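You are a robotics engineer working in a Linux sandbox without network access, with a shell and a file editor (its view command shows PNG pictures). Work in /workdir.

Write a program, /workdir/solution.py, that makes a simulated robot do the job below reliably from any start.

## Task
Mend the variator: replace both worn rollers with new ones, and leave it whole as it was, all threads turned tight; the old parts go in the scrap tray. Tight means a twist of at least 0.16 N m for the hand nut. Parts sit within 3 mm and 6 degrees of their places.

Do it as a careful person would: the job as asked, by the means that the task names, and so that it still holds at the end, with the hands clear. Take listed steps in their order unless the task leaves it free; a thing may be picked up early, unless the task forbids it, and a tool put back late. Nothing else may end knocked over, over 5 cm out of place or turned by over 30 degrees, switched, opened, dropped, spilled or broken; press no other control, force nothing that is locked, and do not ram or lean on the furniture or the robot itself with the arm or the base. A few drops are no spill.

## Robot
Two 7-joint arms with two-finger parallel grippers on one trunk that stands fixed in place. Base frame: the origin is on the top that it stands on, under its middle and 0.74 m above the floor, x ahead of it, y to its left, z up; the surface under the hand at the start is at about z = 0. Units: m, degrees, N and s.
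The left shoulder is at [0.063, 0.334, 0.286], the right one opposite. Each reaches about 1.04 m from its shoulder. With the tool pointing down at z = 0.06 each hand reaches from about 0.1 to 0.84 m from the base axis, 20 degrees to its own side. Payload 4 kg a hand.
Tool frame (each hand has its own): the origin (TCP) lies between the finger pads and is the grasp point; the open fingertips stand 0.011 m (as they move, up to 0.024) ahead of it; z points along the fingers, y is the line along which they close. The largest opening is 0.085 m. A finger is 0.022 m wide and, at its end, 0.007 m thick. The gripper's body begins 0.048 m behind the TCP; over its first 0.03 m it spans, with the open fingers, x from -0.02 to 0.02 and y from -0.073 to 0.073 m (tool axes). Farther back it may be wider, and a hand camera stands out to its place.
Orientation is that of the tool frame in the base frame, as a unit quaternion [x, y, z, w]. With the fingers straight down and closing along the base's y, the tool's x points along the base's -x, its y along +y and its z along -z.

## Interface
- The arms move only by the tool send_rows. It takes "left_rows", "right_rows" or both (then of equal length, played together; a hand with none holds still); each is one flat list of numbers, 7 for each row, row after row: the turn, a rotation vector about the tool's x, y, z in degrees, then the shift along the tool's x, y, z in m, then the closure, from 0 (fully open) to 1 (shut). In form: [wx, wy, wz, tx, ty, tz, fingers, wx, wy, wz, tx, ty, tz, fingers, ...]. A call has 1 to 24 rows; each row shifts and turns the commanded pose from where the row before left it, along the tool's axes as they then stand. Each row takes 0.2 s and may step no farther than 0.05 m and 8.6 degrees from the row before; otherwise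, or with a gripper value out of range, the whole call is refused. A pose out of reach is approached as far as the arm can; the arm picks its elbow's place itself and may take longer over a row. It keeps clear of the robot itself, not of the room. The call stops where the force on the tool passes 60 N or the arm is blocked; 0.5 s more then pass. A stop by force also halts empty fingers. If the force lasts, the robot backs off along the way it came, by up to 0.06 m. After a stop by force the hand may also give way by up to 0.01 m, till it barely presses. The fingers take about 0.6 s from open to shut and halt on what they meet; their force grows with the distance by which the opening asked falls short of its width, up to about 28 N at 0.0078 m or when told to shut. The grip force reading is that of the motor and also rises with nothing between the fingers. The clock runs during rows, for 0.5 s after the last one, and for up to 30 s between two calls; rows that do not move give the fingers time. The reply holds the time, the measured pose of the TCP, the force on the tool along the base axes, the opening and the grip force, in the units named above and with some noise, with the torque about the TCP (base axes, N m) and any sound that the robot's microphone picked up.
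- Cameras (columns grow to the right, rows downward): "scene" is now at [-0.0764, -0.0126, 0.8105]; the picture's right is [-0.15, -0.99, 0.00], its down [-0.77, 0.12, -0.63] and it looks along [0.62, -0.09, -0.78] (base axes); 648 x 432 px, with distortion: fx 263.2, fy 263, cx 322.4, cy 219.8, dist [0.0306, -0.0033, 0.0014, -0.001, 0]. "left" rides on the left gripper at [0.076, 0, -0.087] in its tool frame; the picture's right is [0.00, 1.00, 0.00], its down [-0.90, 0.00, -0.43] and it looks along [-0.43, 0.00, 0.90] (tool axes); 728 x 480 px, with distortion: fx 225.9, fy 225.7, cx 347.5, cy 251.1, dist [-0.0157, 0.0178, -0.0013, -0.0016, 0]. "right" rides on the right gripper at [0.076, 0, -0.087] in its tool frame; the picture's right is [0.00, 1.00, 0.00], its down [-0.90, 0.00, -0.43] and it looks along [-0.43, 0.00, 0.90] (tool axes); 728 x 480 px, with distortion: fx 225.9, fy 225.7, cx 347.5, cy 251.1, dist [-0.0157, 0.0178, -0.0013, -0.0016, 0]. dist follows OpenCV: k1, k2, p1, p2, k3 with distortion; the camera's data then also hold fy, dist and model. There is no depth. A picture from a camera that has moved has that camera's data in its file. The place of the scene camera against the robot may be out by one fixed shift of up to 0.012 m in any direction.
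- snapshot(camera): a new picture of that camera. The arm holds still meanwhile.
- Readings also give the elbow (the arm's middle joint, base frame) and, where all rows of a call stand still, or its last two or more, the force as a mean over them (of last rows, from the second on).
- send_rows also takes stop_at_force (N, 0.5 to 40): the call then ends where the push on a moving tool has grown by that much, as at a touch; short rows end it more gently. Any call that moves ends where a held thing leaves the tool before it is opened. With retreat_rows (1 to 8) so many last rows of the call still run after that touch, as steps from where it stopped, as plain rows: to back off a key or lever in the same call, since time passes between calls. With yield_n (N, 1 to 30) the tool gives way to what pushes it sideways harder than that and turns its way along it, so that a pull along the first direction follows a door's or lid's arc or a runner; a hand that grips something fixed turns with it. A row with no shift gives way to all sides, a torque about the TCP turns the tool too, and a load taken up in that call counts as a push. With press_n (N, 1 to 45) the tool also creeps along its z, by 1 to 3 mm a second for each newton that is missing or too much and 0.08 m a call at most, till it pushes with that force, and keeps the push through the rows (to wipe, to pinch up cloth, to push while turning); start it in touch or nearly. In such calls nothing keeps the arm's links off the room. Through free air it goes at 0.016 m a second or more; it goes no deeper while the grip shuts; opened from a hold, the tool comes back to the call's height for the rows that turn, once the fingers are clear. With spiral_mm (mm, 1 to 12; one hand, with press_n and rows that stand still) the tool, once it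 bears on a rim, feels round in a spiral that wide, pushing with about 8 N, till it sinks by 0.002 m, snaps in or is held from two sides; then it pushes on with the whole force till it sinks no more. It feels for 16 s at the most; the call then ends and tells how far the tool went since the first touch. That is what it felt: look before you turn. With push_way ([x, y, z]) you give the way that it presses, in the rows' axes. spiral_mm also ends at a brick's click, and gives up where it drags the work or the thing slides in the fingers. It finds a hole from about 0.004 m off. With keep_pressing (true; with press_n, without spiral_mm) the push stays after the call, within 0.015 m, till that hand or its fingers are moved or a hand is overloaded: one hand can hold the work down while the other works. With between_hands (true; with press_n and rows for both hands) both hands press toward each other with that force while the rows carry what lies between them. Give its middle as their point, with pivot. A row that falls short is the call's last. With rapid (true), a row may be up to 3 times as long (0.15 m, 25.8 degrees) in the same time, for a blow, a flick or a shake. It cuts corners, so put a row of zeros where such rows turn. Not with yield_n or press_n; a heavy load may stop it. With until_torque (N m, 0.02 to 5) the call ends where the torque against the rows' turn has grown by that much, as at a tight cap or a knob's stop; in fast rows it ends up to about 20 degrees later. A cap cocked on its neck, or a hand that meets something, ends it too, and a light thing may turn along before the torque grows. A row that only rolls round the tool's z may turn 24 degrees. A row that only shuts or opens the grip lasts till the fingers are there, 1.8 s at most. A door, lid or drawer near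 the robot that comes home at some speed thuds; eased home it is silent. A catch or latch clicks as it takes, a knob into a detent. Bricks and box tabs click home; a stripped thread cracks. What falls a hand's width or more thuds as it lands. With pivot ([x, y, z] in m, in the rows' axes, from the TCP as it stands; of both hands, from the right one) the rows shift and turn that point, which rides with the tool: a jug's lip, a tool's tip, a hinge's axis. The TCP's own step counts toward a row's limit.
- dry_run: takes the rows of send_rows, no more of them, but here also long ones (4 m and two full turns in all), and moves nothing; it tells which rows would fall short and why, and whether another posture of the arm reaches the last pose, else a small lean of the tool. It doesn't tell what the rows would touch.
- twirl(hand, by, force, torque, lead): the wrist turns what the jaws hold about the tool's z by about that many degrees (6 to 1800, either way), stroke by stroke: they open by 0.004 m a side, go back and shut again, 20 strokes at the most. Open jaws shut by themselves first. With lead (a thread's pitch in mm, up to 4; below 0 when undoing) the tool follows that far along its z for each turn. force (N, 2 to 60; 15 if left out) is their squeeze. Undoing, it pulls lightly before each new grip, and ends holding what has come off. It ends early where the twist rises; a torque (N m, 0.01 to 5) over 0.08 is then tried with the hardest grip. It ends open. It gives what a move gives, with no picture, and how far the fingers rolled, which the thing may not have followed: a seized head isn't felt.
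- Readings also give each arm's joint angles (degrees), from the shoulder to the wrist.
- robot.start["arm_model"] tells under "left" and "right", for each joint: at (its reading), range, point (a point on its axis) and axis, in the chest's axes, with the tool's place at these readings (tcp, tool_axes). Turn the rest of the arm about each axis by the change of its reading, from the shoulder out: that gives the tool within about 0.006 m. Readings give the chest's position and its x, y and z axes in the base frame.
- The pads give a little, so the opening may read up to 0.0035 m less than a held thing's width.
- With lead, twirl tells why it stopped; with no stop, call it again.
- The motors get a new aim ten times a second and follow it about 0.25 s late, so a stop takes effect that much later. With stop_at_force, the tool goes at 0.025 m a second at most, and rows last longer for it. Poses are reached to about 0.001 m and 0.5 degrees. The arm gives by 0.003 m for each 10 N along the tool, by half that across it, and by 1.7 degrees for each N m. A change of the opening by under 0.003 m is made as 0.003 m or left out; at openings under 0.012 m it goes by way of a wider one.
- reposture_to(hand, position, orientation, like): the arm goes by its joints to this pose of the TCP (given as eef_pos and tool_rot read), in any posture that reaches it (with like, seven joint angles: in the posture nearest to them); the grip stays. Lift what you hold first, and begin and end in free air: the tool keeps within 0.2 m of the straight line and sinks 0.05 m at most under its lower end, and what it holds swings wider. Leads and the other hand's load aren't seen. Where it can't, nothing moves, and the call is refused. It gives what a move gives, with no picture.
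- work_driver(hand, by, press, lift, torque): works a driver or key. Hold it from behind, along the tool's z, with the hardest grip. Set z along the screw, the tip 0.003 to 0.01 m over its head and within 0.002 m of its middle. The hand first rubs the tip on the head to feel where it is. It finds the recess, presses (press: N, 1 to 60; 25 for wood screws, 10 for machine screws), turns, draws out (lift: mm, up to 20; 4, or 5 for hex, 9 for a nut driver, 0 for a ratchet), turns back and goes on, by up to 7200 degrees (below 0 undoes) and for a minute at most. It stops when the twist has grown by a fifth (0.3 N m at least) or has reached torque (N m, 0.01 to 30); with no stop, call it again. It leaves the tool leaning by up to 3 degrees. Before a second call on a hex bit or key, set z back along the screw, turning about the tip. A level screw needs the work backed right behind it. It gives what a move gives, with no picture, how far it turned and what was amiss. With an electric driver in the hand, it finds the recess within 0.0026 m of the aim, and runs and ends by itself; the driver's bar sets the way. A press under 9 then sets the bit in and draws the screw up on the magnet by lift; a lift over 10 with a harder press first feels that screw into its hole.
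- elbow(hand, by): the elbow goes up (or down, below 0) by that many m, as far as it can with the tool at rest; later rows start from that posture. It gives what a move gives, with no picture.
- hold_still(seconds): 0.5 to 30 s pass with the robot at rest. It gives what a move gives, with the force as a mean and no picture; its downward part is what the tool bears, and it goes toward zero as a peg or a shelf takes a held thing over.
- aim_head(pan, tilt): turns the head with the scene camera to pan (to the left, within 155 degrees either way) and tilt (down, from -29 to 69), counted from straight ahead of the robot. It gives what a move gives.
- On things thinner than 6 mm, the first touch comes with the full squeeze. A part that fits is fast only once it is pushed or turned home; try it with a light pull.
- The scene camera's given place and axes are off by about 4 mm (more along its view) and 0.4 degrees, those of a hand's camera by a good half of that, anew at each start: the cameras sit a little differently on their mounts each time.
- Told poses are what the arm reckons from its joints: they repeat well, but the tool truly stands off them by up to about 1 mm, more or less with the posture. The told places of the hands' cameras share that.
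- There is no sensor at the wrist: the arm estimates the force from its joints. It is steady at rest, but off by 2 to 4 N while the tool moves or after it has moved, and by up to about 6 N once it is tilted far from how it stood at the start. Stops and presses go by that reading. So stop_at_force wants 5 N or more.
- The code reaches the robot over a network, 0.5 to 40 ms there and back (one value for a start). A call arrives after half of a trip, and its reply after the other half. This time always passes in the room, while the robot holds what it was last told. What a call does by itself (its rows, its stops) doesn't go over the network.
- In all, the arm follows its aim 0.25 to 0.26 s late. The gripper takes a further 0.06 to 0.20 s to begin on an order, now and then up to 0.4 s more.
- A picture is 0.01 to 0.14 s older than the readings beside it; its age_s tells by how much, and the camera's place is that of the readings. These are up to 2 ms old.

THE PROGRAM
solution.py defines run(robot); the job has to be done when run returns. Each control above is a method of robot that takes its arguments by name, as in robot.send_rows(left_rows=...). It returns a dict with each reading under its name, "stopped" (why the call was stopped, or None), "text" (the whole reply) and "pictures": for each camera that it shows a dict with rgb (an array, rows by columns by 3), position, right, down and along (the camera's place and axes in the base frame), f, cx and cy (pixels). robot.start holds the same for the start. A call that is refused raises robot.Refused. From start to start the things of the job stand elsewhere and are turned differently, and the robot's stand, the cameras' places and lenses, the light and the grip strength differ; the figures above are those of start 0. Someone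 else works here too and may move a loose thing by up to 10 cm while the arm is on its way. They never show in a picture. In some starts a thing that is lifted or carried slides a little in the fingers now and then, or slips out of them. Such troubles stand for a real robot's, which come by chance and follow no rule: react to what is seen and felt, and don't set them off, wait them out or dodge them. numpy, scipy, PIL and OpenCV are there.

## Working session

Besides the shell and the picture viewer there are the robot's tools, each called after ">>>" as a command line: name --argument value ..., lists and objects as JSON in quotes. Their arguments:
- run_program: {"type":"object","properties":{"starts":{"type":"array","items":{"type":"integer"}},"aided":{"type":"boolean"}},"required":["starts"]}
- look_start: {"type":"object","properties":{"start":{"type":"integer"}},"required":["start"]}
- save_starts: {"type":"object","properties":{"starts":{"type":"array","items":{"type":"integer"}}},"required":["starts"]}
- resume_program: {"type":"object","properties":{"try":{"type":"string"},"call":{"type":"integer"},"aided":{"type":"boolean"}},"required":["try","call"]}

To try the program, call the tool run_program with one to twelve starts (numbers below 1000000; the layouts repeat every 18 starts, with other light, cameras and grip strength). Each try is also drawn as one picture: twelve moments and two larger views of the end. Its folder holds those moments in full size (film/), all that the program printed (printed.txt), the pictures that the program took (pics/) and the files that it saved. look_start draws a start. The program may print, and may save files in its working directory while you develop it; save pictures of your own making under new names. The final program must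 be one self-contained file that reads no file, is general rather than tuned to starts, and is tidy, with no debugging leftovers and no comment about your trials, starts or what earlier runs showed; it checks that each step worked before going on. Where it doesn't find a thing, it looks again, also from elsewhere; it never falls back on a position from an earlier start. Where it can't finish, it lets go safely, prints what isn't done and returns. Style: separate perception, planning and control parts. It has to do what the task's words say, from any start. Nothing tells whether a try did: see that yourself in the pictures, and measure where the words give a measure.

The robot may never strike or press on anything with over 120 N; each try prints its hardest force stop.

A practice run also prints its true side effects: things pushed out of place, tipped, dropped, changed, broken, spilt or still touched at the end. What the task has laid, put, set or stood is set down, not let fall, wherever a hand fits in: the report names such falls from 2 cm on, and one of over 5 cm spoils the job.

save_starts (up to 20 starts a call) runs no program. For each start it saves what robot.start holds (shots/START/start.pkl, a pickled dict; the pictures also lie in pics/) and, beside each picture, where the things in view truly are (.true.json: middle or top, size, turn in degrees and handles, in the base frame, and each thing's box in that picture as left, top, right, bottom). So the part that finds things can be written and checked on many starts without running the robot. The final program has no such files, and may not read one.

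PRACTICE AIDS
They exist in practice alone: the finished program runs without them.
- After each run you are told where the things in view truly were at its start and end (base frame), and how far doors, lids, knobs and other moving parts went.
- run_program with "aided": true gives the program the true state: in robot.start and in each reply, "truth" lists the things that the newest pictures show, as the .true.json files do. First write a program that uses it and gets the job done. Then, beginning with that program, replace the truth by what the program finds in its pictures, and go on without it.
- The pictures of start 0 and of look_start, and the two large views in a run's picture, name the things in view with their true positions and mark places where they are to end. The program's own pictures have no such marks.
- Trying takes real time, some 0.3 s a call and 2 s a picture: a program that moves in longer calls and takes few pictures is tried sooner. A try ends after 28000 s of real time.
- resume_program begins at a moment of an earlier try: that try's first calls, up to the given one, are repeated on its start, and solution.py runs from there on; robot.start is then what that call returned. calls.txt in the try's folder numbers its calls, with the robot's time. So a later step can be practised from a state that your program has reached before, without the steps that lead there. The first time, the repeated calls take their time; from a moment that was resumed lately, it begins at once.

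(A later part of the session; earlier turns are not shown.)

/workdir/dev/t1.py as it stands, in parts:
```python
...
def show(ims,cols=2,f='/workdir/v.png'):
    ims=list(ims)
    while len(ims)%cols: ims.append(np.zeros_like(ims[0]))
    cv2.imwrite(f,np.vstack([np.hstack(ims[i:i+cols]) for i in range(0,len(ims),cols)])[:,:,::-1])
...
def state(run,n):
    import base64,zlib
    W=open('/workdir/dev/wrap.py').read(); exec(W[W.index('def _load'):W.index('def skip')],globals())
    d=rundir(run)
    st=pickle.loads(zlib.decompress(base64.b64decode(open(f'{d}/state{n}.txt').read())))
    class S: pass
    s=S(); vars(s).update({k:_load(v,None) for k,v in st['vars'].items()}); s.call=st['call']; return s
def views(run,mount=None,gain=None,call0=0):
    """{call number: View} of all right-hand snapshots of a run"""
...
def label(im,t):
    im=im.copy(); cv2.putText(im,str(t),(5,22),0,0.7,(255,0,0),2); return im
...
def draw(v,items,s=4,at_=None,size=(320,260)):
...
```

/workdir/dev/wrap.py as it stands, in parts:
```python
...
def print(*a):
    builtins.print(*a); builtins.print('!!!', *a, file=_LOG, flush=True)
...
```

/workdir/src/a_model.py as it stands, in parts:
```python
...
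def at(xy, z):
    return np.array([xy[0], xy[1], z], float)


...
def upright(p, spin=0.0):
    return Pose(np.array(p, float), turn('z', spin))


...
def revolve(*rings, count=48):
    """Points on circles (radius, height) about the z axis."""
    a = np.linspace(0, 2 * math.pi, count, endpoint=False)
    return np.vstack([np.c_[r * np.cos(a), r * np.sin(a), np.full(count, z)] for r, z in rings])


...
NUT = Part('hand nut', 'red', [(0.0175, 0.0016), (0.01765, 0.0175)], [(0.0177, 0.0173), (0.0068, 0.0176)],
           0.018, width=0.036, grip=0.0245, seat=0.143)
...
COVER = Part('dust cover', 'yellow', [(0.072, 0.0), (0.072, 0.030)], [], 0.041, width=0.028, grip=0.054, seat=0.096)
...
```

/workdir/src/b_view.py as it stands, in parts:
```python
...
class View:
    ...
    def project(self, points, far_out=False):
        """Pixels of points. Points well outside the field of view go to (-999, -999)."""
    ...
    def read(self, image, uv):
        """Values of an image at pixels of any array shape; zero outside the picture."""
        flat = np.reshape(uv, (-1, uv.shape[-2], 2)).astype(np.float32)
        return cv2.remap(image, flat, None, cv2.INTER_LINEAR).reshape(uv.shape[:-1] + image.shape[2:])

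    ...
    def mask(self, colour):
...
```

```bash
cd /workdir; cat src/f_job.py
```

```text
# ======================================================================================
# The job
# ======================================================================================

WORK_YAW = -90.0            # the large parts come off and go on with the camera to the left
STROKE = 320.0              # the wrist's turn for one grip on the nut
NUT_OPENING = 0.047
TIGHT = 0.22                # N m that have to be felt; the task asks for 0.16


class Repair:
    """The steps of the job. Each looks before it acts, checks what it did, and tries again if need be."""

    def __init__(self, robot):
        self.robot = robot
        self.arm = Arm(robot, 'right')
        self.reach = self.arm.reach
        self.mount, self.gain = np.zeros(6), np.ones(3)
        self.bench = None
        self.pulley = None      # the middle of the open pulley, which has some play on the spindle
        self.posts = None       # bearing of one of its guide posts
        self.channels = []      # (bearing, kind of roller or None)
        self.worn_count = 0
        self.attempt = 0

    def steps(self):
        return [('find the variator', self.survey),
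                ('undo the hand nut', lambda: self.take_off(NUT)),
                ('take the washer off', lambda: self.take_off(WASHER)),
                ('take the dust cover off', lambda: self.take_off(COVER)),
                ('take the ramp plate off', lambda: self.take_off(PLATE)),
                ('put the worn rollers in the scrap tray', self.scrap_worn_rollers),
                ('fit the new rollers', self.fit_new_rollers),
                ('put the ramp plate on', lambda: self.put_on(PLATE)),
                ('put the dust cover on', lambda: self.put_on(COVER)),
                ('put the washer on', lambda: self.put_on(WASHER)),
                ('screw the hand nut tight', lambda: self.put_on(NUT)),
                ('check the whole', self.inspect)]

    # ---- looking and moving --------------------------------------------------------------

    def look(self):
        """A view from the hand. A held part is measured in it, since it may have slid, and then left out."""
        arm = self.arm
        view = View(self.robot.snapshot(camera='right')['pictures']['right'], arm.gap, arm.pose, self.mount, self.gain)
        if arm.part is not None:
            pose = fit_held(view, arm.part, arm.held)
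            log('hold', arm.part.name, arm.in_hand, '->', pose and arm.pose.inverse() * pose)  # DEV
            if pose is not None:
                arm.in_hand = arm.pose.inverse() * pose
            view.hide(arm.held(arm.part.outline), 3)
        return view

    def go(self, goal, gap=None):
        """Bring the tool to a pose, clear of everything; an empty hand sets its opening on the way."""
        arm = self.arm
        body = hand_points(arm.gap if gap is None else max(gap, arm.gap))
        if arm.part is not None:
            body = np.vstack([body, arm.in_hand(body_points(arm.part))])
        elif gap is not None:
            arm.closure = closure(gap)
        arm.move(plan_route(self.reach, self.bench.relief(), body, arm.aim, goal), 0.04 if arm.part is None else 0.03)

    def look_over(self, point, height):
        self.go(plan_view(self.reach, point, height, self.arm.aim.yaw))
        return self.look()

    def rise(self, by):
        self.arm.move([self.arm.aim.raised(by)], 0.015)

    def recover(self, mishap):
        """Get clear after a mishap, and leave empty fingers open."""
        print(f'Trying again: {mishap}.')
        if self.arm.part is None:
            self.arm.set_fingers(max(self.arm.gap + 0.008, ROLLER_OPENING))
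        self.arm.follow([self.arm.aim.raised(0.02)], 0.01)

    def persist(self, action, tries=6):
        """Repeat an action until it tells that nothing is left to do."""
        trouble = 'it did not succeed'
        for _ in range(tries):
            try:
                if action():
                    return
            except Mishap as mishap:
                trouble = str(mishap)
                self.recover(mishap)
        raise Failure(trouble)

    # ---- finding things --------------------------------------------------------------------

    def first_sight(self):
        """Roughly where the variator is: from the first pictures, else by turning the head."""
        start = self.robot.start
        middle = self.reach.shoulder + [0.45, 0.15, 0]
        centre = find_variator([View(picture) for picture in start['pictures'].values()], middle, 0.5)
        for pan, tilt in ((-15, 50), (-40, 50), (15, 50), (-15, 65), (-15, 35)):
            if centre is None:
                self.robot.aim_head(pan=pan, tilt=tilt)
                centre = find_variator([View(self.robot.snapshot(camera='scene')['pictures']['scene'])], middle, 0.5)
        return middle[:2] if centre is None else centre

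    def survey(self):
        """Find the variator, the board, the tray and the new rollers, and calibrate the hand camera."""
        arm, centre = self.arm, self.first_sight()
        left = Arm(self.robot, 'left')
        if left.pose.p[1] < 0.14:
            left.follow([Tool(np.array([0.48, 0.15, 0.42]), left.aim.yaw)])
        arm.reposture(Tool(at(centre, 0.33), WORK_YAW))
        first = self.stroke_yaws(centre)[0]
        for shift in ((0, 0), (-0.06, 0.05), (0.05, -0.04), (-0.1, -0.05)):
            if shift != (0, 0):
                arm.move([arm.aim.at_height(0.33), Tool(at(centre + shift, 0.33), WORK_YAW)])
            views = [self.look()]
            self.gain = colour_gain(views[0], centre)
            views[0].adjust(self.mount, self.gain)
            seen = find_variator(views, centre, 0.35)
            if seen is None:
                continue
            centre = seen
            for offset, z, yaw in (((0.03, -0.05), 0.28, -170), ((-0.04, 0.0), 0.23, -250), ((0, 0), 0.21, first)):
                arm.move([Tool(at(centre + offset, z), yaw)])
                views.append(self.look())
            found = calibrate_camera(views, centre)
            log('calibration', found)  # DEV
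            if found is None:
                continue
            mount, centre = found
            for view in views:
                view.adjust(mount, self.gain)
            board = find_board(views, centre)
            if board is not None:
                self.mount, self.bench = mount, Bench(board, centre)
                self.bench.tray = find_tray(views[0], board, board.pose.p, BOARD.half.max())
                for view in views[1::-1]:
                    for pose in find_rollers(view, NEW_ROLLER, board):
                        self.bench.note(NEW_ROLLER, pose)
                log('board', board.pose, board.leaflet, len(board.rails), 'tray', self.bench.tray, [p for _, p in self.bench.loose])  # DEV
                return
            for view in views:
                view.adjust(self.mount, self.gain)
        raise Failure('the variator and its board were not found')

    def viewpoints(self, near):
        """Views from above: first of a place, then all along the board from both sides."""
        yield self.look_over(near, 0.30)
        board = self.bench.board.pose
        points = sorted((board((x, 0, 0)) for x in (-0.17, 0.14)), key=lambda p: apart(p, near))
        for yaw, point in zip((WORK_YAW, WORK_YAW, WORK_YAW - 180, WORK_YAW - 180), points + points[::-1]):
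            self.go(plan_view(self.reach, point + (0.05 if yaw == WORK_YAW else 0.12) * heading(WORK_YAW), 0.36, yaw))
            yield self.look()

    def see_variator(self, view):
        """Update the spindle's place from a view; tell whether it was seen."""
        bench = self.bench
        pose = find_round(view, COVER, COVER.seat, bench.centre, 0.12) if COVER in bench.stack else \
            find_round(view, PULLEY, PULLEY.seat, bench.centre, 0.12)
        if pose is not None:
            bench.centre = pose.p[:2] if NUT in bench.stack else find_spindle(view, pose.p)
        log('variator', pose, bench.centre)  # DEV
        return pose is not None

    def view_variator(self):
        """A view of the variator from above, with the spindle's place brought up to date."""
        for height in (0.29, 0.36, 0.30, 0.40):
            for _ in range(2):
                view = self.look_over(self.bench.centre, height)
                if not self.see_variator(view):
                    break
                if apart(view.camera.p, self.bench.centre) < 0.025:
                    return view
        raise Failure('the variator is no longer seen')

    def is_on(self, view, part):
        """Whether a part sits on the spindle."""
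        seated = upright(at(self.bench.centre, part.seat))
        if part is PLATE:
            return view.share('black', seated(revolve((0.033, 0.012), (0.045, 0.008)))) > 0.5 and plate_spin(view, seated) is not None
        pose, quality = fit_pose([view], part, seated, [0.0015, 0.0015, 0.0015, 1, 1, 0.01], (5, 3, 2))
        colour = view.share(part.colour, pose(revolve((0.8 * part.radius, part.rim))))
        log('is_on', part.name, pose, quality, colour)  # DEV
        return quality > 0.5 and colour > 0.4 and apart(pose.p, seated.p) < 0.003 and abs(pose.p[2] - part.seat) < 0.0035

    def sightings(self, view, part, near, half):
        """Poses of loose parts of a kind in a view."""
        bench = self.bench
        if part in ROLLERS:
            return [pose for pose in find_rollers(view, part, bench.board)
                    if apart(pose.p, near) < 1.5 * half and apart(pose.p, bench.centre) > 0.075 and not bench.in_tray(pose.p)]
        levels = [BOARD_Z, 0.0] + ([COVER.seat + COVER.rim + 0.001] if COVER in bench.stack and part is not COVER else [])
        for level in levels:
            pose = find_round(view, part, level, near, half)
            if pose is None or bench.board.beyond(pose.p) > 0.12:
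                continue
            on_variator = apart(pose.p, bench.centre) < COVER.radius
            if level == (levels[-1] if on_variator else bench.board.level(pose.p)) and (level > BOARD_Z) == on_variator:
                return [pose]
        return []

    def search(self, part, near):
        """Look for a loose part, from one place after another."""
        for view in self.viewpoints(near):
            poses = self.sightings(view, part, view.camera.p, 0.3)
            log('search', part.name, poses)  # DEV
            for pose in poses:
                self.bench.note(part, pose)
            if poses:
                return min(poses, key=lambda pose: apart(pose.p, near))
        raise Failure(f'no {part.name} was found')

    # ---- picking up and setting down -------------------------------------------------------

    def plan_grip(self, part, pose, yaw):
        planner = plan_roller_grip if part in ROLLERS else plan_round_grip
        return planner(self.bench, self.reach, part, pose, yaw)

    def pick_up(self, part):
        """Pick a loose part up, looking again from just above it. Gives the grip."""
        arm, bench = self.arm, self.bench
        near = arm.pose.p
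        for _ in range(8):
            yaw = arm.aim.yaw if part in ROLLERS else WORK_YAW
            known = [pose for other, pose in bench.loose if other is part and not bench.in_tray(pose.p)]
            known = known or [self.search(part, near)]
            plans = [(pose, self.plan_grip(part, pose, yaw)) for pose in known]
            pose, grip = min(plans, key=lambda p: (p[1] is None, p[1] is None or not p[1].by_faces, apart(p[0].p, near)))
            if grip is None:
                view = self.look_over(pose.p, 0.26)
            else:
                self.go(grip.tool.raised(HOVER), grip.opening)
                view = self.look()
            near = pose.p
            seen = min(self.sightings(view, part, near, 0.13), key=lambda s: apart(s.p, near), default=None)
            log('pick', part.name, pose, '->', seen, grip)  # DEV
            bench.forget(part, near)
            if seen is None:
                continue
            if part not in ROLLERS:
                seen = Pose(seen.p, seen.R @ turn('z', pose.spin))
            bench.note(part, seen)
            grip = self.plan_grip(part, seen, arm.aim.yaw)
            if grip is None or not self.is_above(grip):
                continue
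            over = grip.tool.raised(0.022)
            arm.closure = closure(grip.opening)
            arm.move([over])
            if arm.feel(grip.tool) and arm.pose.p[2] > grip.tool.p[2] + 0.003:
                raise Mishap(f'the fingers came down on something at the {part.name}')
            if not arm.take(part, seen, grip.width):
                raise Mishap(f'the fingers missed the {part.name}')
            bench.forget(part, seen.p)
            return grip
        raise Failure(f'no way was found to pick the {part.name} up')

    def is_above(self, grip):
        aim, goal = self.arm.aim, grip.tool.raised(HOVER)
        return np.linalg.norm(aim.p - goal.p) < 0.012 and abs(aim.yaw - goal.yaw) < 16 and abs(aim.lean - goal.lean) < 15

    def set_down(self, tool, opening):
        """Lower the held part till it touches, near the height of this tool pose, and let go."""
        arm, part = self.arm, self.arm.part
        self.go(tool.raised(0.02))
        if arm.feel(tool.raised(-0.002)) and arm.pose.p[2] > tool.p[2] + 0.004:
            arm.feel(tool.raised(-0.002))
        pose = arm.held
        arm.release(opening)
        self.rise(0.03)
        return part, pose

    def park(self):
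        """Set the held round part down on a free place of the board."""
        arm, part = self.arm, self.arm.part
        tool = plan_parking(self.bench, self.reach, part, WORK_YAW)
        log('park', part.name, tool)  # DEV
        if tool is None:
            raise Failure(f'there is no room for the {part.name}')
        _, pose = self.set_down(tool, part.width + 0.014)
        self.bench.note(part, upright(at(pose.p, BOARD_Z), pose.spin))

    # ---- taking the variator apart -----------------------------------------------------------

    def take_off(self, part):
        self.persist(lambda: self.try_taking_off(part))

    def try_taking_off(self, part):
        arm, bench = self.arm, self.bench
        if arm.part is None and part not in bench.stack:
            if self.is_on(self.view_variator(), part):
                bench.stack.append(part)
            elif apart(self.search(part, arm.pose.p).p, bench.centre) < COVER.radius:
                self.pick_up(part)
            else:
                return True
        if part in bench.stack:
            self.unscrew_nut() if part is NUT else self.grip_on_spindle(part)
            bench.stack.remove(part)
            arm.move([arm.aim.at_height(SPINDLE_TOP + 0.012 + part.grip)], 0.01)
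        self.park()
        return True

    def over_spindle(self, part, yaw, height):
        """Hover over the spindle with open fingers, and look that the part is there."""
        for _ in range(3):
            self.go(Tool(at(self.bench.centre, height), yaw), min(part.width + 0.014, NUT_OPENING))
< truncated lines 307-359 >
...     self.over_spindle(NUT, first, 0.21)
            tool = Tool(at(self.bench.centre, base + NUT.grip), first)
            arm.move([tool.raised(0.022)])
            if arm.feel(tool):
                raise Mishap('the fingers came down on the hand nut')
        for stroke in range(12):
            if stroke or base != NUT.seat:
                self.regrip_nut(first, base)
            arm.roll(STROKE, 0, THREAD_PITCH)
            if abs(arm.gap - NUT.width) > 0.003:
                raise Mishap('the fingers lost the hand nut')
            base = min(base + THREAD_PITCH * (arm.aim.yaw - first) / 360, SPINDLE_TOP + 0.001)
            if base > SPINDLE_TOP - 0.002 and self.nut_comes_free():
                arm.hold(NUT, upright(arm.pose.p - NUT.grip * UP), NUT.width)
                return
        raise Failure('the hand nut does not come off')

    # ---- the rollers -----------------------------------------------------------------------

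    def read_channels(self):
        """Look into the open pulley; note each channel's bearing and what it holds."""
        view = self.view_variator()
        pulley = find_round(view, PULLEY, PULLEY.seat, self.bench.centre, 0.01)
        self.pulley = self.bench.centre if pulley is None else pulley.p[:2]
        spin = pulley_spin(view, self.pulley)
        self.posts += wrap(spin + 30 - self.posts, 60)
        self.channels = [(spin + 60 * k, channel_content(view, self.pulley, spin + 60 * k)) for k in range(CHANNELS)]
        log('channels', self.pulley, spin, self.posts, [p and p.name for _, p in self.channels])  # DEV

    def channel_tool(self, angle, tips):
        """The tool pose over a channel, closing across it, with shut fingertips at this height."""
        p = at(channel_pose(self.pulley, angle).p, tips + tip_reach(NEW_ROLLER.width))
        middle = self.reach.middle_yaw(p)
        return Tool(p, middle + wrap(angle - middle, 180))

    def lift_roller(self, part, angle):
        """Take a roller out of its channel, by as much of its faces as stands over the walls."""
        arm = self.arm
        tips = WALL_Z + 0.002
        self.go(self.channel_tool(angle, 0.13), ROLLER_OPENING)
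        arm.move([self.channel_tool(angle, tips + 0.012)])
        for _ in range(4):
            if arm.feel(self.channel_tool(angle, tips)) and arm.pose.p[2] > self.channel_tool(angle, tips + 0.004).p[2]:
                raise Mishap('the fingers came down on the pulley')
            if arm.take(part, channel_pose(self.pulley, angle), part.width):
                self.rise(0.03)
                return
            tips += 0.0015 if arm.gap > part.width else -0.0015
            arm.set_fingers(ROLLER_OPENING)
        raise Mishap(f'the fingers missed the {part.name}')

    def see_tray(self, view):
        """Update the tray's pose and what lies in it from a view; tell whether it was seen."""
        bench = self.bench
        near = bench.board.pose.p if bench.tray is None else bench.tray.p
        tray = find_tray(view, bench.board, near, 0.4 if bench.tray is None else 0.13)
        if tray is not None:
            bench.loose = [(part, pose) for part, pose in bench.loose if not bench.in_tray(pose.p)]
            bench.tray = tray
            for pose in scrap_in_tray(view, tray):
                bench.note(WORN_ROLLER, pose)
        log('tray', tray, [pose for _, pose in bench.loose if bench.in_tray(pose.p)])  # DEV
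        return tray is not None

    def find_the_tray(self):
        near = self.bench.board.pose.p if self.bench.tray is None else self.bench.tray.p
        if not any(self.see_tray(view) for view in self.viewpoints(near)):
            raise Failure('the scrap tray was not found')

    def scrapped(self):
        return sum(part is WORN_ROLLER and self.bench.in_tray(pose.p) for part, pose in self.bench.loose)

    def scrap_held(self):
        """Lay the held roller in the scrap tray."""
        arm, bench = self.arm, self.bench
        if bench.tray is None:
            self.find_the_tray()
        for _ in range(4):
            tool = plan_scrapping(bench, self.reach, arm.part, arm.in_hand)
            if tool is not None:
                self.go(tool.raised(0.075))
                view = self.look()
            if tool is None or not self.see_tray(view):
                self.find_the_tray()
                continue
            tool = plan_scrapping(bench, self.reach, arm.part, arm.in_hand)
            log('scrap at', tool)  # DEV
            if tool is not None and apart(tool.p, arm.aim.p) < 0.05:
                bench.note(*self.set_down(tool, arm.width + 0.009))
                return
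        raise Failure('no way was found into the scrap tray')

    def scrap_worn_rollers(self):
        self.persist(self.scrap_one, tries=12)

    def scrap_one(self):
        if self.arm.part is None:
            self.read_channels()
            worn = [angle for angle, part in self.channels if part is WORN_ROLLER]
            self.worn_count = max(self.worn_count, sum(part is not NEW_ROLLER for _, part in self.channels))
            if not self.worn_count:
                raise Mishap('no worn roller is seen')
            if worn:
                self.lift_roller(WORN_ROLLER, worn[0])
            elif self.scrapped() < self.worn_count:
                self.pick_up(WORN_ROLLER)
            else:
                return True
        self.scrap_held()
        return False

    def fetch_new_roller(self):
        """End with a new roller held by its faces; one that stands or lies badly is first laid elsewhere."""
        arm, bench = self.arm, self.bench
        for _ in range(6):
            if arm.part is None and self.pick_up(NEW_ROLLER).by_faces:
                return
            if abs(arm.in_hand.axis[1]) > 0.9:
                return
            tip_over = arm.held.tilt < 45 and arm.aim.lean < -15
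            tool = plan_relay(bench, self.reach, NEW_ROLLER, arm.in_hand, arm.aim, arm.aim.lean + TIP_OVER * tip_over)
            log('relay', tool)  # DEV
            if tool is None:
                raise Failure('there is no room to lay a roller down')
            _, pose = self.set_down(tool, ROLLER_OPENING + 0.005)
            place = at(pose.p, BOARD_Z + NEW_ROLLER.radius)
            bench.note(NEW_ROLLER, lying(place, bearing(pose.axis)) if pose.tilt > 45 else upright(place - 0.0025 * UP))
        raise Failure('a new roller could not be brought into a good grip')

    def fit_new_rollers(self):
        self.persist(self.fit_one, tries=12)

    def fit_one(self):
        arm = self.arm
        if arm.part is None:
            if not self.channels:
                self.read_channels()
            if all(part is NEW_ROLLER for _, part in self.channels):
                return True
        self.channels = []
        self.fetch_new_roller()
        self.read_channels()
        empty = [angle for angle, part in self.channels if part is None]
        self.channels = []
        if not empty:
            raise Failure('no empty channel is seen')
        tool = self.channel_tool(empty[0], WALL_Z + 0.0015)
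        offset = (tool.pose * arm.in_hand).p - channel_pose(self.pulley, empty[0]).p - 0.0015 * heading(empty[0])
        tool = Tool(tool.p - at(offset, min(offset[2], 0)), tool.yaw)
        self.go(tool.raised(0.035))
        arm.move([tool.raised(0.016)])
        if arm.feel(tool) and arm.pose.p[2] > tool.p[2] + 0.004:
            raise Mishap('the new roller did not go into its channel')
        arm.release(ROLLER_OPENING)
        self.rise(0.03)
        return False

    # ---- building the variator up ----------------------------------------------------------

    def put_on(self, part):
        self.attempt = 0
        self.persist(lambda: self.try_putting_on(part), tries=10)

    def seating_tool(self, part, yaw, base):
        """The tool pose that holds the part level on the spindle's axis, its underside at `base`."""
        in_hand = self.arm.in_hand
        tipped = math.degrees(math.atan2(-in_hand.axis[0], -in_hand.axis[2])) if in_hand.axis[2] < 0 else 0.0
        tool = Tool(np.zeros(3), yaw, -tipped if abs(tipped) > 1.5 else 0.0)
        return Tool(at(self.bench.centre, base) - (tool.pose * in_hand).p, tool.yaw, tool.lean)

    def seating_yaw(self, part):
        """The yaw that gives the part the turn it had; the plate's shoes have to meet the posts."""
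        arm = self.arm
        if part is NUT:
            return self.stroke_yaws(self.bench.centre)[1]
        change = wrap(self.posts - 30 - arm.held.spin, 120) if part is PLATE else -arm.held.spin
        tool = self.reach.tool(at(self.bench.centre, 0.2), arm.aim.yaw + change)
        return tool.yaw if self.reach.allows(tool) else tool.yaw + math.copysign(120, WORK_YAW - tool.yaw)

    def try_putting_on(self, part):
        arm, bench = self.arm, self.bench
        self.attempt += 1
        if arm.part is None:
            if self.attempt > 1 and self.is_on(self.view_variator(), part):
                bench.stack.append(part)
                return True
            self.pick_up(part)
        elif self.attempt % 2:
            self.see_variator(self.look_over(bench.centre + 0.035 * heading(arm.aim.yaw)[:2], 0.31))
        self.go(self.seating_tool(part, self.seating_yaw(part), SPINDLE_TOP + 0.014))
        view = self.look()
        if part in (WASHER, NUT):
            self.see_variator(view)
        yaw = self.seating_yaw(part)
        arm.move([self.seating_tool(part, yaw, SPINDLE_TOP + 0.006)])
        if part is NUT:
            self.screw_on_nut(yaw)
        else:
            self.lower_onto_seat(part, yaw)
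        bench.stack.append(part)
        arm.move([arm.aim.at_height(0.205)], 0.02)
        view = self.look()
        if not (self.see_variator(view) and self.is_on(view, part)) and not self.is_on(self.view_variator(), part):
            bench.stack.remove(part)
            raise Mishap(f'the {part.name} is not seen in its place')
        return True

    def lower_onto_seat(self, part, yaw):
        arm = self.arm
        seat = self.seating_tool(part, yaw, part.seat)
        for _ in range(2):
            touched = arm.feel(seat.raised(-0.004))
            log('seat', part.name, touched, arm.pose.p - seat.p)  # DEV
            if touched and arm.pose.p[2] < seat.p[2] + 0.002:
                arm.release(part.width + 0.014)
                return
        arm.move([seat.raised(SPINDLE_TOP + 0.012 - part.seat)], 0.01)
        raise Mishap(f'the {part.name} did not come down on its seat')

    def screw_on_nut(self, yaw):
        arm = self.arm
        first, last = self.stroke_yaws(self.bench.centre)
        on_tip = self.seating_tool(NUT, yaw, SPINDLE_TOP - 0.001)
        touched = arm.feel(on_tip.raised(-0.006), step=0.002)
        log('nut touch', touched, arm.pose.p - on_tip.p)  # DEV
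        if not touched:
            raise Mishap('the hand nut did not meet the spindle')
        base = SPINDLE_TOP - 0.001
        low = arm.pose.p[2] - on_tip.p[2]
        turns = np.linspace(0, STROKE, 24)[1:]
        arm.follow([self.seating_tool(NUT, yaw - a, base + low - THREAD_PITCH * a / 360) for a in turns])
        base -= THREAD_PITCH * STROKE / 360
        if self.nut_comes_free():
            raise Mishap('the thread did not take')
        for _ in range(14):
            self.regrip_nut(last, base)
            free = arm.roll(-STROKE, 0, THREAD_PITCH, until_torque=0.25)
            base = max(base - THREAD_PITCH * (last - arm.aim.yaw) / 360, NUT.seat)
            log('stroke', free, arm.aim.yaw, arm.measured().yaw - arm.aim.yaw, arm.twist, base)  # DEV
            if abs(arm.gap - NUT.width) > 0.003:
                raise Failure('the fingers lost the hand nut')
            if free and base > NUT.seat:
                continue
            if arm.aim.yaw < first + 70:
                self.regrip_nut(first + 140, base)
            if self.tighten():
                if base > NUT.seat + 0.004:
                    self.unscrew_nut(base)
                    raise Mishap('the hand nut jammed on its way down')
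                return
        raise Failure('the hand nut does not get tight')

    def tighten(self):
        """Turn the nut on by small steps, then turn open fingers likewise; tell whether the twist was that much higher."""
        def twists(gap, count):
            felt = []
            for _ in range(count):
                self.arm.roll(-8, gap, per_row=3)
                felt.append(self.arm.felt_twist())
            return felt

        holding, idle = twists(0, 5)[-3:], twists(NUT_OPENING, 3)
        log('tighten', holding, idle)  # DEV
        return np.mean(holding) - np.mean(idle) > TIGHT

    # ---- the end ---------------------------------------------------------------------------

    def inspect(self):
        """See that the variator is whole and the old rollers are in the tray."""
        view = self.view_variator()
        if not (self.is_on(view, COVER) and self.is_on(view, NUT)):
            raise Failure('the variator does not look whole')
        self.persist(self.tidy_one)

    def tidy_one(self):
        if self.arm.part is None:
            self.find_the_tray()
            if self.scrapped() >= self.worn_count:
                return True
            self.pick_up(WORN_ROLLER)
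        self.scrap_held()
        return False

    def lay_aside(self):
        """Set the held part down where there is room, else on whatever lies straight below."""
        arm = self.arm
        if arm.part in ROLLERS:
            tool = plan_relay(self.bench, self.reach, arm.part, arm.in_hand, arm.aim, 0.0)
        else:
            tool = plan_parking(self.bench, self.reach, arm.part, WORK_YAW)
        if tool is None:
            tool = arm.aim.raised(-self.bench.relief().clearance(arm.held(body_points(arm.part))))
        self.set_down(tool, arm.width + 0.012)

    def withdraw(self):
        """Set down whatever is still held, and bring the hand clear."""
        arm = self.arm
        for _ in range(3):
            try:
                if arm.part is not None:
                    self.lay_aside()
            except Mishap as mishap:
                self.recover(mishap)
        if arm.part is None and arm.closure > closure(arm.gap + 0.004):
            arm.set_fingers(arm.gap + 0.012)
        high = arm.aim.at_height(max(arm.aim.p[2], 0.25))
        arm.follow([high if self.reach.allows(high, 175) else self.reach.gate(high)], 0.02)


def run(robot):
    repair = Repair(robot)
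    steps = repair.steps()
    for number, (name, step) in enumerate(steps):
        if skip(repair, number):  # DEV
            continue  # DEV
        try:
            step()
        except (Failure, robot.Refused) as trouble:
            repair.withdraw()
            print(f'Could not {name}: {trouble}. Not done:', '; '.join(name for name, _ in steps[number:]) + '.')
            return
    repair.withdraw()
    print('The variator is mended.')
```

```bash
cd /workdir; sed -n 300,365p src/f_job.py
```

```text
        self.park()
        return True

    def over_spindle(self, part, yaw, height):
        """Hover over the spindle with open fingers, and look that the part is there."""
        for _ in range(3):
            self.go(Tool(at(self.bench.centre, height), yaw), min(part.width + 0.014, NUT_OPENING))
            view = self.look()
            if not self.see_variator(view):
                view = self.view_variator()
            if apart(self.arm.pose.p, self.bench.centre) < 0.004:
                if self.is_on(view, part):
                    for pose in self.sightings(view, NEW_ROLLER, self.bench.centre, 0.2):
                        self.bench.note(NEW_ROLLER, pose)
                    return view
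                raise Mishap(f'the {part.name} is not seen on the spindle')
        raise Mishap('the variator was not where it had been')

    def grip_on_spindle(self, part):
        arm, bench = self.arm, self.bench
        view = self.over_spindle(part, WORK_YAW, 0.205)
        pose = upright(at(bench.centre, part.seat))
        if part is PLATE:
            self.posts = plate_spin(view, pose)
            pose = upright(pose.p, self.posts - 30)
        tool = Tool(pose.p + part.grip * UP, WORK_YAW)
        arm.move([tool.at_height(SPINDLE_TOP + 0.03), tool.raised(0.018)], 0.02)
        if arm.feel(tool) and arm.pose.p[2] > tool.p[2] + 0.003:
            raise Mishap(f'the fingers came down on the {part.name}')
        if not arm.take(part, pose, part.width):
            raise Mishap(f'the fingers missed the {part.name}')

    def stroke_yaws(self, centre):
        """The two ends of a stroke of the wrist."""
        middle = self.reach.middle_yaw(at(centre, 0))
        return middle - STROKE / 2, middle + STROKE / 2

    def regrip_nut(self, yaw, base):
        """Open the fingers and turn them to a yaw, round the nut whose underside is at `base`."""
        arm = self.arm
        arm.part = None
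        if not arm.roll(yaw - arm.aim.yaw, NUT_OPENING):
            raise Mishap('the wrist was stopped at the nut')
        tool = Tool(at(self.bench.centre, base + NUT.grip), yaw)
        if np.linalg.norm(arm.pose.p - tool.p) > 0.0008:
            arm.move([tool])

    def nut_comes_free(self):
        """Pull lightly at the nut."""
        start = self.arm.aim
        if not self.arm.feel(start.raised(0.004), step=0.001):
            return True
        self.arm.follow([start])
        return False

    def unscrew_nut(self, base=NUT.seat):
        arm = self.arm
        first, _ = self.stroke_yaws(self.bench.centre)
        if base == NUT.seat:
            self.over_spindle(NUT, first, 0.21)
            tool = Tool(at(self.bench.centre, base + NUT.grip), first)
            arm.move([tool.raised(0.022)])
            if arm.feel(tool):
                raise Mishap('the fingers came down on the hand nut')
        for stroke in range(12):
            if stroke or base != NUT.seat:
```

```bash
cd /workdir; for s in 10 22; do echo "## $s"; tail -30 runs/017_start$s/log.txt | cut -c1-200; done; cat dev/wrap.py
```

```text
## 10
228 425.2 send 24 until=0.25 [519.4, -228.7, 167.4] y-54.4 g35.5 F[-0.8, -1.4, -1.3] Tz0.05 j-31,96  stopped in row 5 (right hand): the torque grew by the amount asked; th
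    stroke False -54.41 0 0.05 0.143
229 426.3 send 3  [519.4, -228.7, 167.3] y-62.4 g35.5 F[-0.7, -0.9, 0.5] Tz0.06 j-29,89  
230 427.4 send 3  [519.4, -228.6, 167.3] y-70.3 g35.5 F[0.8, 0.0, -0.3] Tz0.13 j-27,82  
231 428.5 send 3  [519.4, -228.6, 167.2] y-77.8 g35.5 F[0.7, 0.1, 0.6] Tz0.32 j-25,76  
232 429.6 send 3  [519.5, -228.6, 167.2] y-85.7 g35.5 F[0.4, 0.3, -0.3] Tz0.35 j-23,69  
233 430.8 send 3  [519.5, -228.5, 167.2] y-93.8 g35.5 F[0.4, 0.2, -0.7] Tz0.4 j-21,62  
234 432.3 send 4  [519.7, -228.9, 167.7] y-102.3 g47.3 F[-1.0, 0.3, -0.1] Tz0.07 j-19,55  
235 433.4 send 3  [519.4, -228.9, 168.2] y-110.1 g47.3 F[-0.4, -0.6, -0.7] Tz0.08 j-17,49  
236 434.5 send 3  [519.3, -228.8, 167.2] y-118.2 g47.3 F[-1.0, 0.8, 0.4] Tz0.1 j-15,41  
    tighten [0.3338 0.3832 0.3769] [0.05602 0.1288 0.09777]
237 435.4 send 2  [519.4, -228.6, 205.4] y-118.2 g47.3 F[-0.2, 0.8, -1.7] Tz0.15 j-15,42  
238 snap 
      T fan pulley [520, -229, 53] yaw 0.0 tilt 0
      T sliding pulley [520, -229, 89] yaw 1.0 tilt 0
      T variator roller [500, -263, 93] yaw -119.0 tilt 6
      T variator roller [538, -196, 94] yaw -118.0 tilt 11
      T hand nut [520, -229, 152] yaw 72.0 tilt 0
      T variator stand [520, -229, 82] yaw 0.0 tilt 0
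      T variator board [520, -154, 11] yaw 0.0 tilt 0
    variator <[519.8, -227.0, 96.0] ax[0.0, 0.0] sp-0.0> [519.8, -227.0]
    is_on hand nut <[519.9, -227.6, 143.6] ax[-0.1, -0.0] sp-0.0> 0.8734 1.0
=== step 11 check the whole (after call 238)
239 436.6 send 3  [483.5, -294.5, 203.0] y-118.2 g47.3 F[0.3, 0.1, 0.3] Tz0.11 j-15,50  
240 snap 
    variator <[519.8, -227.2, 95.6] ax[0.0, 0.0] sp-0.0> [519.8, -227.2]
    is_on dust cover <[519.8, -227.2, 95.5] ax[-0.0, 0.0] sp0.0> 0.7385 0.35416666
241 437.6 send 1  [483.7, -293.1, 203.0] y-118.2 g59.2 F[-0.2, 0.1, 0.5] Tz0.11 j-15,50  
242 438.7 send 3  [483.6, -293.1, 251.1] y-118.2 g59.2 F[0.3, -0.2, -0.8] Tz0.01 j-16,51  
!!! Could not check the whole: the variator does not look whole. Not done: check the whole.
## 22
194 396.2 send 3  [520.4, -229.6, 166.4] y-258.4 g36.0 F[0.2, 2.4, 0.5] Tz0.38 j25,-77  
195 397.4 send 3  [520.4, -230.4, 166.2] y-266.8 g35.5 F[-0.6, 0.3, -1.6] Tz0.2 j27,-84  
196 398.5 send 3  [520.4, -229.6, 166.2] y85.9 g35.3 F[-1.7, 0.1, -0.8] Tz0.46 j29,-91  
197 400.4 send 3  [520.3, -230.0, 166.2] y77.4 g36.0 F[-1.3, 2.7, -1.5] Tz0.36 j31,-98  
198 402.9 send 4  [520.4, -230.3, 166.6] y68.7 g47.3 F[0.4, -0.2, 0.9] Tz-0.14 j33,-105  
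199 404.0 send 3  [520.9, -230.4, 166.6] y60.4 g47.3 F[-0.5, 2.3, 0.0] Tz-0.16 j36,-112  
200 405.1 send 3  [520.7, -230.4, 166.7] y52.6 g47.3 F[-0.7, 0.5, -0.1] Tz-0.12 j38,-119  
    tighten [0.5145 0.8283 0.644] [0.1709 0.09112 0.1708]
201 406.1 send 2  [520.4, -229.7, 205.3] y52.6 g47.3 F[0.4, 0.9, 0.2] Tz-0.19 j39,-121  
202 snap 
      T sliding pulley [520, -229, 89] yaw -3.0 tilt 0
      T variator roller [541, -196, 94] yaw -122.0 tilt 34
      T variator roller [500, -260, 94] yaw -122.0 tilt 11
      T clamp washer [520, -229, 140] yaw -2.0 tilt 0
      T hand nut [520, -229, 152] yaw 76.0 tilt 0
      T scrap [790, -79, 13] yaw 0.0 tilt None
      T variator stand [520, -229, 82] yaw 0.0 tilt 0
      T variator board [520, -154, 11] yaw 0.0 tilt 0
      T scrap tray [790, -79, 24] yaw 0.0 tilt 0
    variator <[520.3, -228.3, 95.9] ax[0.0, 0.0] sp0.0> [520.3, -228.3]
    is_on hand nut <[520.2, -228.6, 143.6] ax[-0.1, 0.1] sp0.0> 0.9079 1.0
=== step 11 check the whole (after call 202)
203 407.4 send 3  [566.9, -168.4, 202.3] y52.1 g47.3 F[-2.2, 0.9, 0.2] Tz-0.11 j37,-128  
204 snap 
    variator <[520.1, -228.0, 95.7] ax[0.0, -0.0] sp0.0> [520.1, -228.0]
    is_on dust cover <[520.1, -228.0, 95.6] ax[-0.0, 0.0] sp0.0> 0.9037 0.45882162
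    is_on hand nut <[519.7, -228.3, 145.4] ax[0.0, -0.0] sp0.0> 0.9224 0.0
205 408.4 send 1  [566.8, -168.6, 202.5] y52.1 g59.3 F[-2.1, 0.8, 0.4] Tz-0.15 j37,-128  
206 409.6 send 3  [566.7, -168.8, 250.3] y52.1 g59.5 F[-0.4, 2.3, -2.1] Tz-0.1 j38,-129  
!!! Could not check the whole: the variator does not look whole. Not done: check the whole.


# ---------------- dev wrapper ----------------
import pickle, base64, time, traceback, builtins, zlib
np.set_printoptions(suppress=True, linewidth=250, precision=4)
_LOG = open('log.txt', 'w')
def _fmt(x):
    if isinstance(x, Pose): return f'<{np.round(x.p*1000,1).tolist()} ax{np.round(np.degrees(x.axis[:2]),1).tolist()} sp{x.spin:.1f}>'
    if isinstance(x, Tool): return f'T<{np.round(x.p*1000,1).tolist()} y{x.yaw:.1f} l{x.lean:.1f}>'
    if isinstance(x, Grip): return f'G({_fmt(x.tool)} faces={x.by_faces})'
    if isinstance(x, np.ndarray): return str(np.round(x * 1000, 1).tolist())
    if isinstance(x, (list, tuple)): return '[' + ' '.join(_fmt(y) for y in x) + ']'
    if isinstance(x, float): return f'{x:.4g}'
    return str(x)
def log(*a): builtins.print('   ', *[_fmt(x) for x in a], file=_LOG, flush=True)
def print(*a):
    builtins.print(*a); builtins.print('!!!', *a, file=_LOG, flush=True)
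class _Spy:
    def __init__(s, robot):
        s._r = robot; s.n = CALL0; s.start = robot.start; s.Refused = robot.Refused; s.truth = {}; s.cpu = time.process_time()
        s.out = open('replies.pkl', 'wb'); pickle.dump(('start', {}, s._plain(robot.start)), s.out)
    def _plain(s, rep):
        rep = dict(rep)
        rep['pictures'] = {k: {**v, 'rgb': None, 'png': cv2.imencode('.png', v['rgb'])[1]} for k, v in (rep.get('pictures') or {}).items()}
        return rep
    def __getattr__(s, name):
        f = getattr(s._r, name)
        def call(**kw):
            cpu = time.process_time() - s.cpu
            rep = f(**kw); s.n += 1
            pickle.dump((name, kw, s._plain(rep)), s.out); s.out.flush()
            rows = kw.get('right_rows') or kw.get('left_rows') or []
            opts = ' '.join(f'{k[:5]}={v}' for k, v in kw.items() if k in ('stop_at_force', 'until_torque'))
            extra = [l for l in rep['text'].split('\n') if any(w in l for w in ('sound', 'heard', 'out of reach'))]
            if name != 'snapshot': R = Rot.from_quat(rep['right_tool_rot']).as_matrix(); j = rep['right_joint angles']
            if name == 'snapshot': builtins.print(f'{s.n} snap', f'cpu{cpu:.1f}' if cpu > 0.4 else '', file=_LOG)
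            else: builtins.print(f"{s.n} {rep['clock']:.1f} {name[:4]} {len(rows)//7 or ''} {opts} {np.round(np.array(rep['right_eef_pos'])*1000,1).tolist()} y{bearing(R[:,1])-90:.1f} g{rep['right_finger_gap']*1000:.1f} F{rep['right_ft_force']} Tz{rep['right_torque'][2]} j{j[2]:.0f},{j[6]:.0f}",
                           f'cpu{cpu:.1f}' if cpu > 0.4 else '', (rep['stopped'] or '')[:70], *[e[:150] for e in extra], file=_LOG, flush=True)
            t = rep.get('truth')
            if name == 'snapshot' and t:
                for x in (t.get('things', t) if isinstance(t, dict) else t):
                    line = f"{x['name']} {np.round(np.array(x.get('centre', x.get('top', [0,0,0])))*1000).astype(int).tolist()} yaw {x.get('yaw')} tilt {x.get('tilt')}"
                    if line not in s.truth and s.truth.get('on'): builtins.print('      T', line, file=_LOG)
                    s.truth[line] = 1
                s.truth['on'] = 1
            s.cpu = time.process_time()
            return rep
        return call
def _dump(o):
    if isinstance(o, Part): return ('@part', o.name)
    if isinstance(o, (Pose, Tool, Board, Reach, Arm, Bench)):
        d = {k: _dump(v) for k, v in vars(o).items() if k not in ('robot', 'bare', 'grid')}
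        return ('@' + type(o).__name__, d)
    if isinstance(o, (list, tuple)): return ('@seq', type(o) is tuple, [_dump(x) for x in o])
    return o
def _load(o, robot):
    if isinstance(o, tuple):
        if o[0] == '@part': return next(p for p in globals().values() if isinstance(p, Part) and p.name == o[1])
        if o[0] == '@seq': r = [_load(x, robot) for x in o[2]]; return tuple(r) if o[1] else r
        d = {k: _load(v, robot) for k, v in o[1].items()}; cls = globals()[o[0][1:]]
        x = Bench(d['board'], d['centre']) if cls is Bench else cls.__new__(cls)
        vars(x).update(d)
        if cls is Arm: x.robot = robot
        return x
    return o
def skip(repair, number):
    if number < STEP0: return True
    if number > STEP1: raise SystemExit
    if number == STEP0 and STATE:
        vars(repair).update({k: _load(v, repair.robot) for k, v in pickle.loads(zlib.decompress(base64.b64decode(STATE)))['vars'].items()})
    state = {'vars': {k: _dump(v) for k, v in vars(repair).items() if k != 'robot'}, 'call': repair.robot.n, 'start': {k: repair.robot.start[k] for k in ('arm_model', 'chest position')}}
    open(f'state{number}.txt', 'wb').write(base64.b64encode(zlib.compress(pickle.dumps(state))))
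    builtins.print(f'=== step {number} {repair.steps()[number][0]} (after call {repair.robot.n})', file=_LOG, flush=True)
    return False
_run = run
def run(robot):
    spy = _Spy(robot)
    if STATE: spy.start = {**pickle.loads(zlib.decompress(base64.b64decode(STATE)))['start'], **robot.start}
    try: _run(spy)
    except SystemExit: pass
    except Exception:
        traceback.print_exc(file=_LOG); _LOG.flush(); raise
```

```bash
cd /workdir; cat > /tmp/a.py <<'E'
exec(open('/workdir/dev/t1.py').read())
ims=[]
for run,c in (('017_start10',240),('017_start22',204)):
    V=views(run); v=V[c]
    cen=state(run,11).bench.centre
    ims.append(label(draw(v,[],3,at(cen,0.13),(330,300)),run))
    m=np.dstack([v.mask('red'),v.mask('yellow'),v.clear*0.3])*255
    v2=V[c]; rgb=v2.rgb; v2.rgb=m.astype(np.uint8); ims.append(draw(v2,[],3,at(cen,0.13),(330,300))); v2.rgb=rgb
    for part in (COVER,NUT):
        pts=upright(at(cen,part.seat))(revolve((0.8*part.radius,part.rim),count=12))
        print(run,part.name,np.round(v.read(v.smooth,v.project(pts)[None])[0]*v.gain).astype(int).tolist())
show(ims,2)
E
python /tmp/a.py
```

```text
017_start10 dust cover [[250, 250, 236], [247, 248, 225], [246, 247, 179], [243, 239, 152], [248, 240, 146], [251, 246, 159], [252, 232, 127], [238, 196, 86], [164, 129, 51], [197, 156, 64], [245, 205, 94], [252, 251, 171]]
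017_start10 hand nut [[252, 192, 173], [249, 183, 166], [250, 192, 174], [251, 197, 178], [250, 192, 174], [252, 173, 157], [253, 137, 120], [253, 95, 75], [251, 93, 75], [253, 123, 106], [252, 159, 145], [251, 182, 166]]
017_start22 dust cover [[248, 254, 251], [195, 153, 63], [65, 42, 10], [108, 80, 30], [131, 99, 39], [201, 160, 67], [249, 254, 141], [249, 251, 130], [249, 247, 125], [249, 253, 134], [249, 255, 159], [249, 255, 213]]
017_start22 hand nut [[249, 168, 150], [249, 178, 160], [249, 176, 159], [249, 165, 149], [249, 170, 154], [249, 180, 163], [249, 179, 161], [249, 171, 154], [249, 146, 126], [249, 145, 125], [249, 148, 127], [249, 155, 133]]
```

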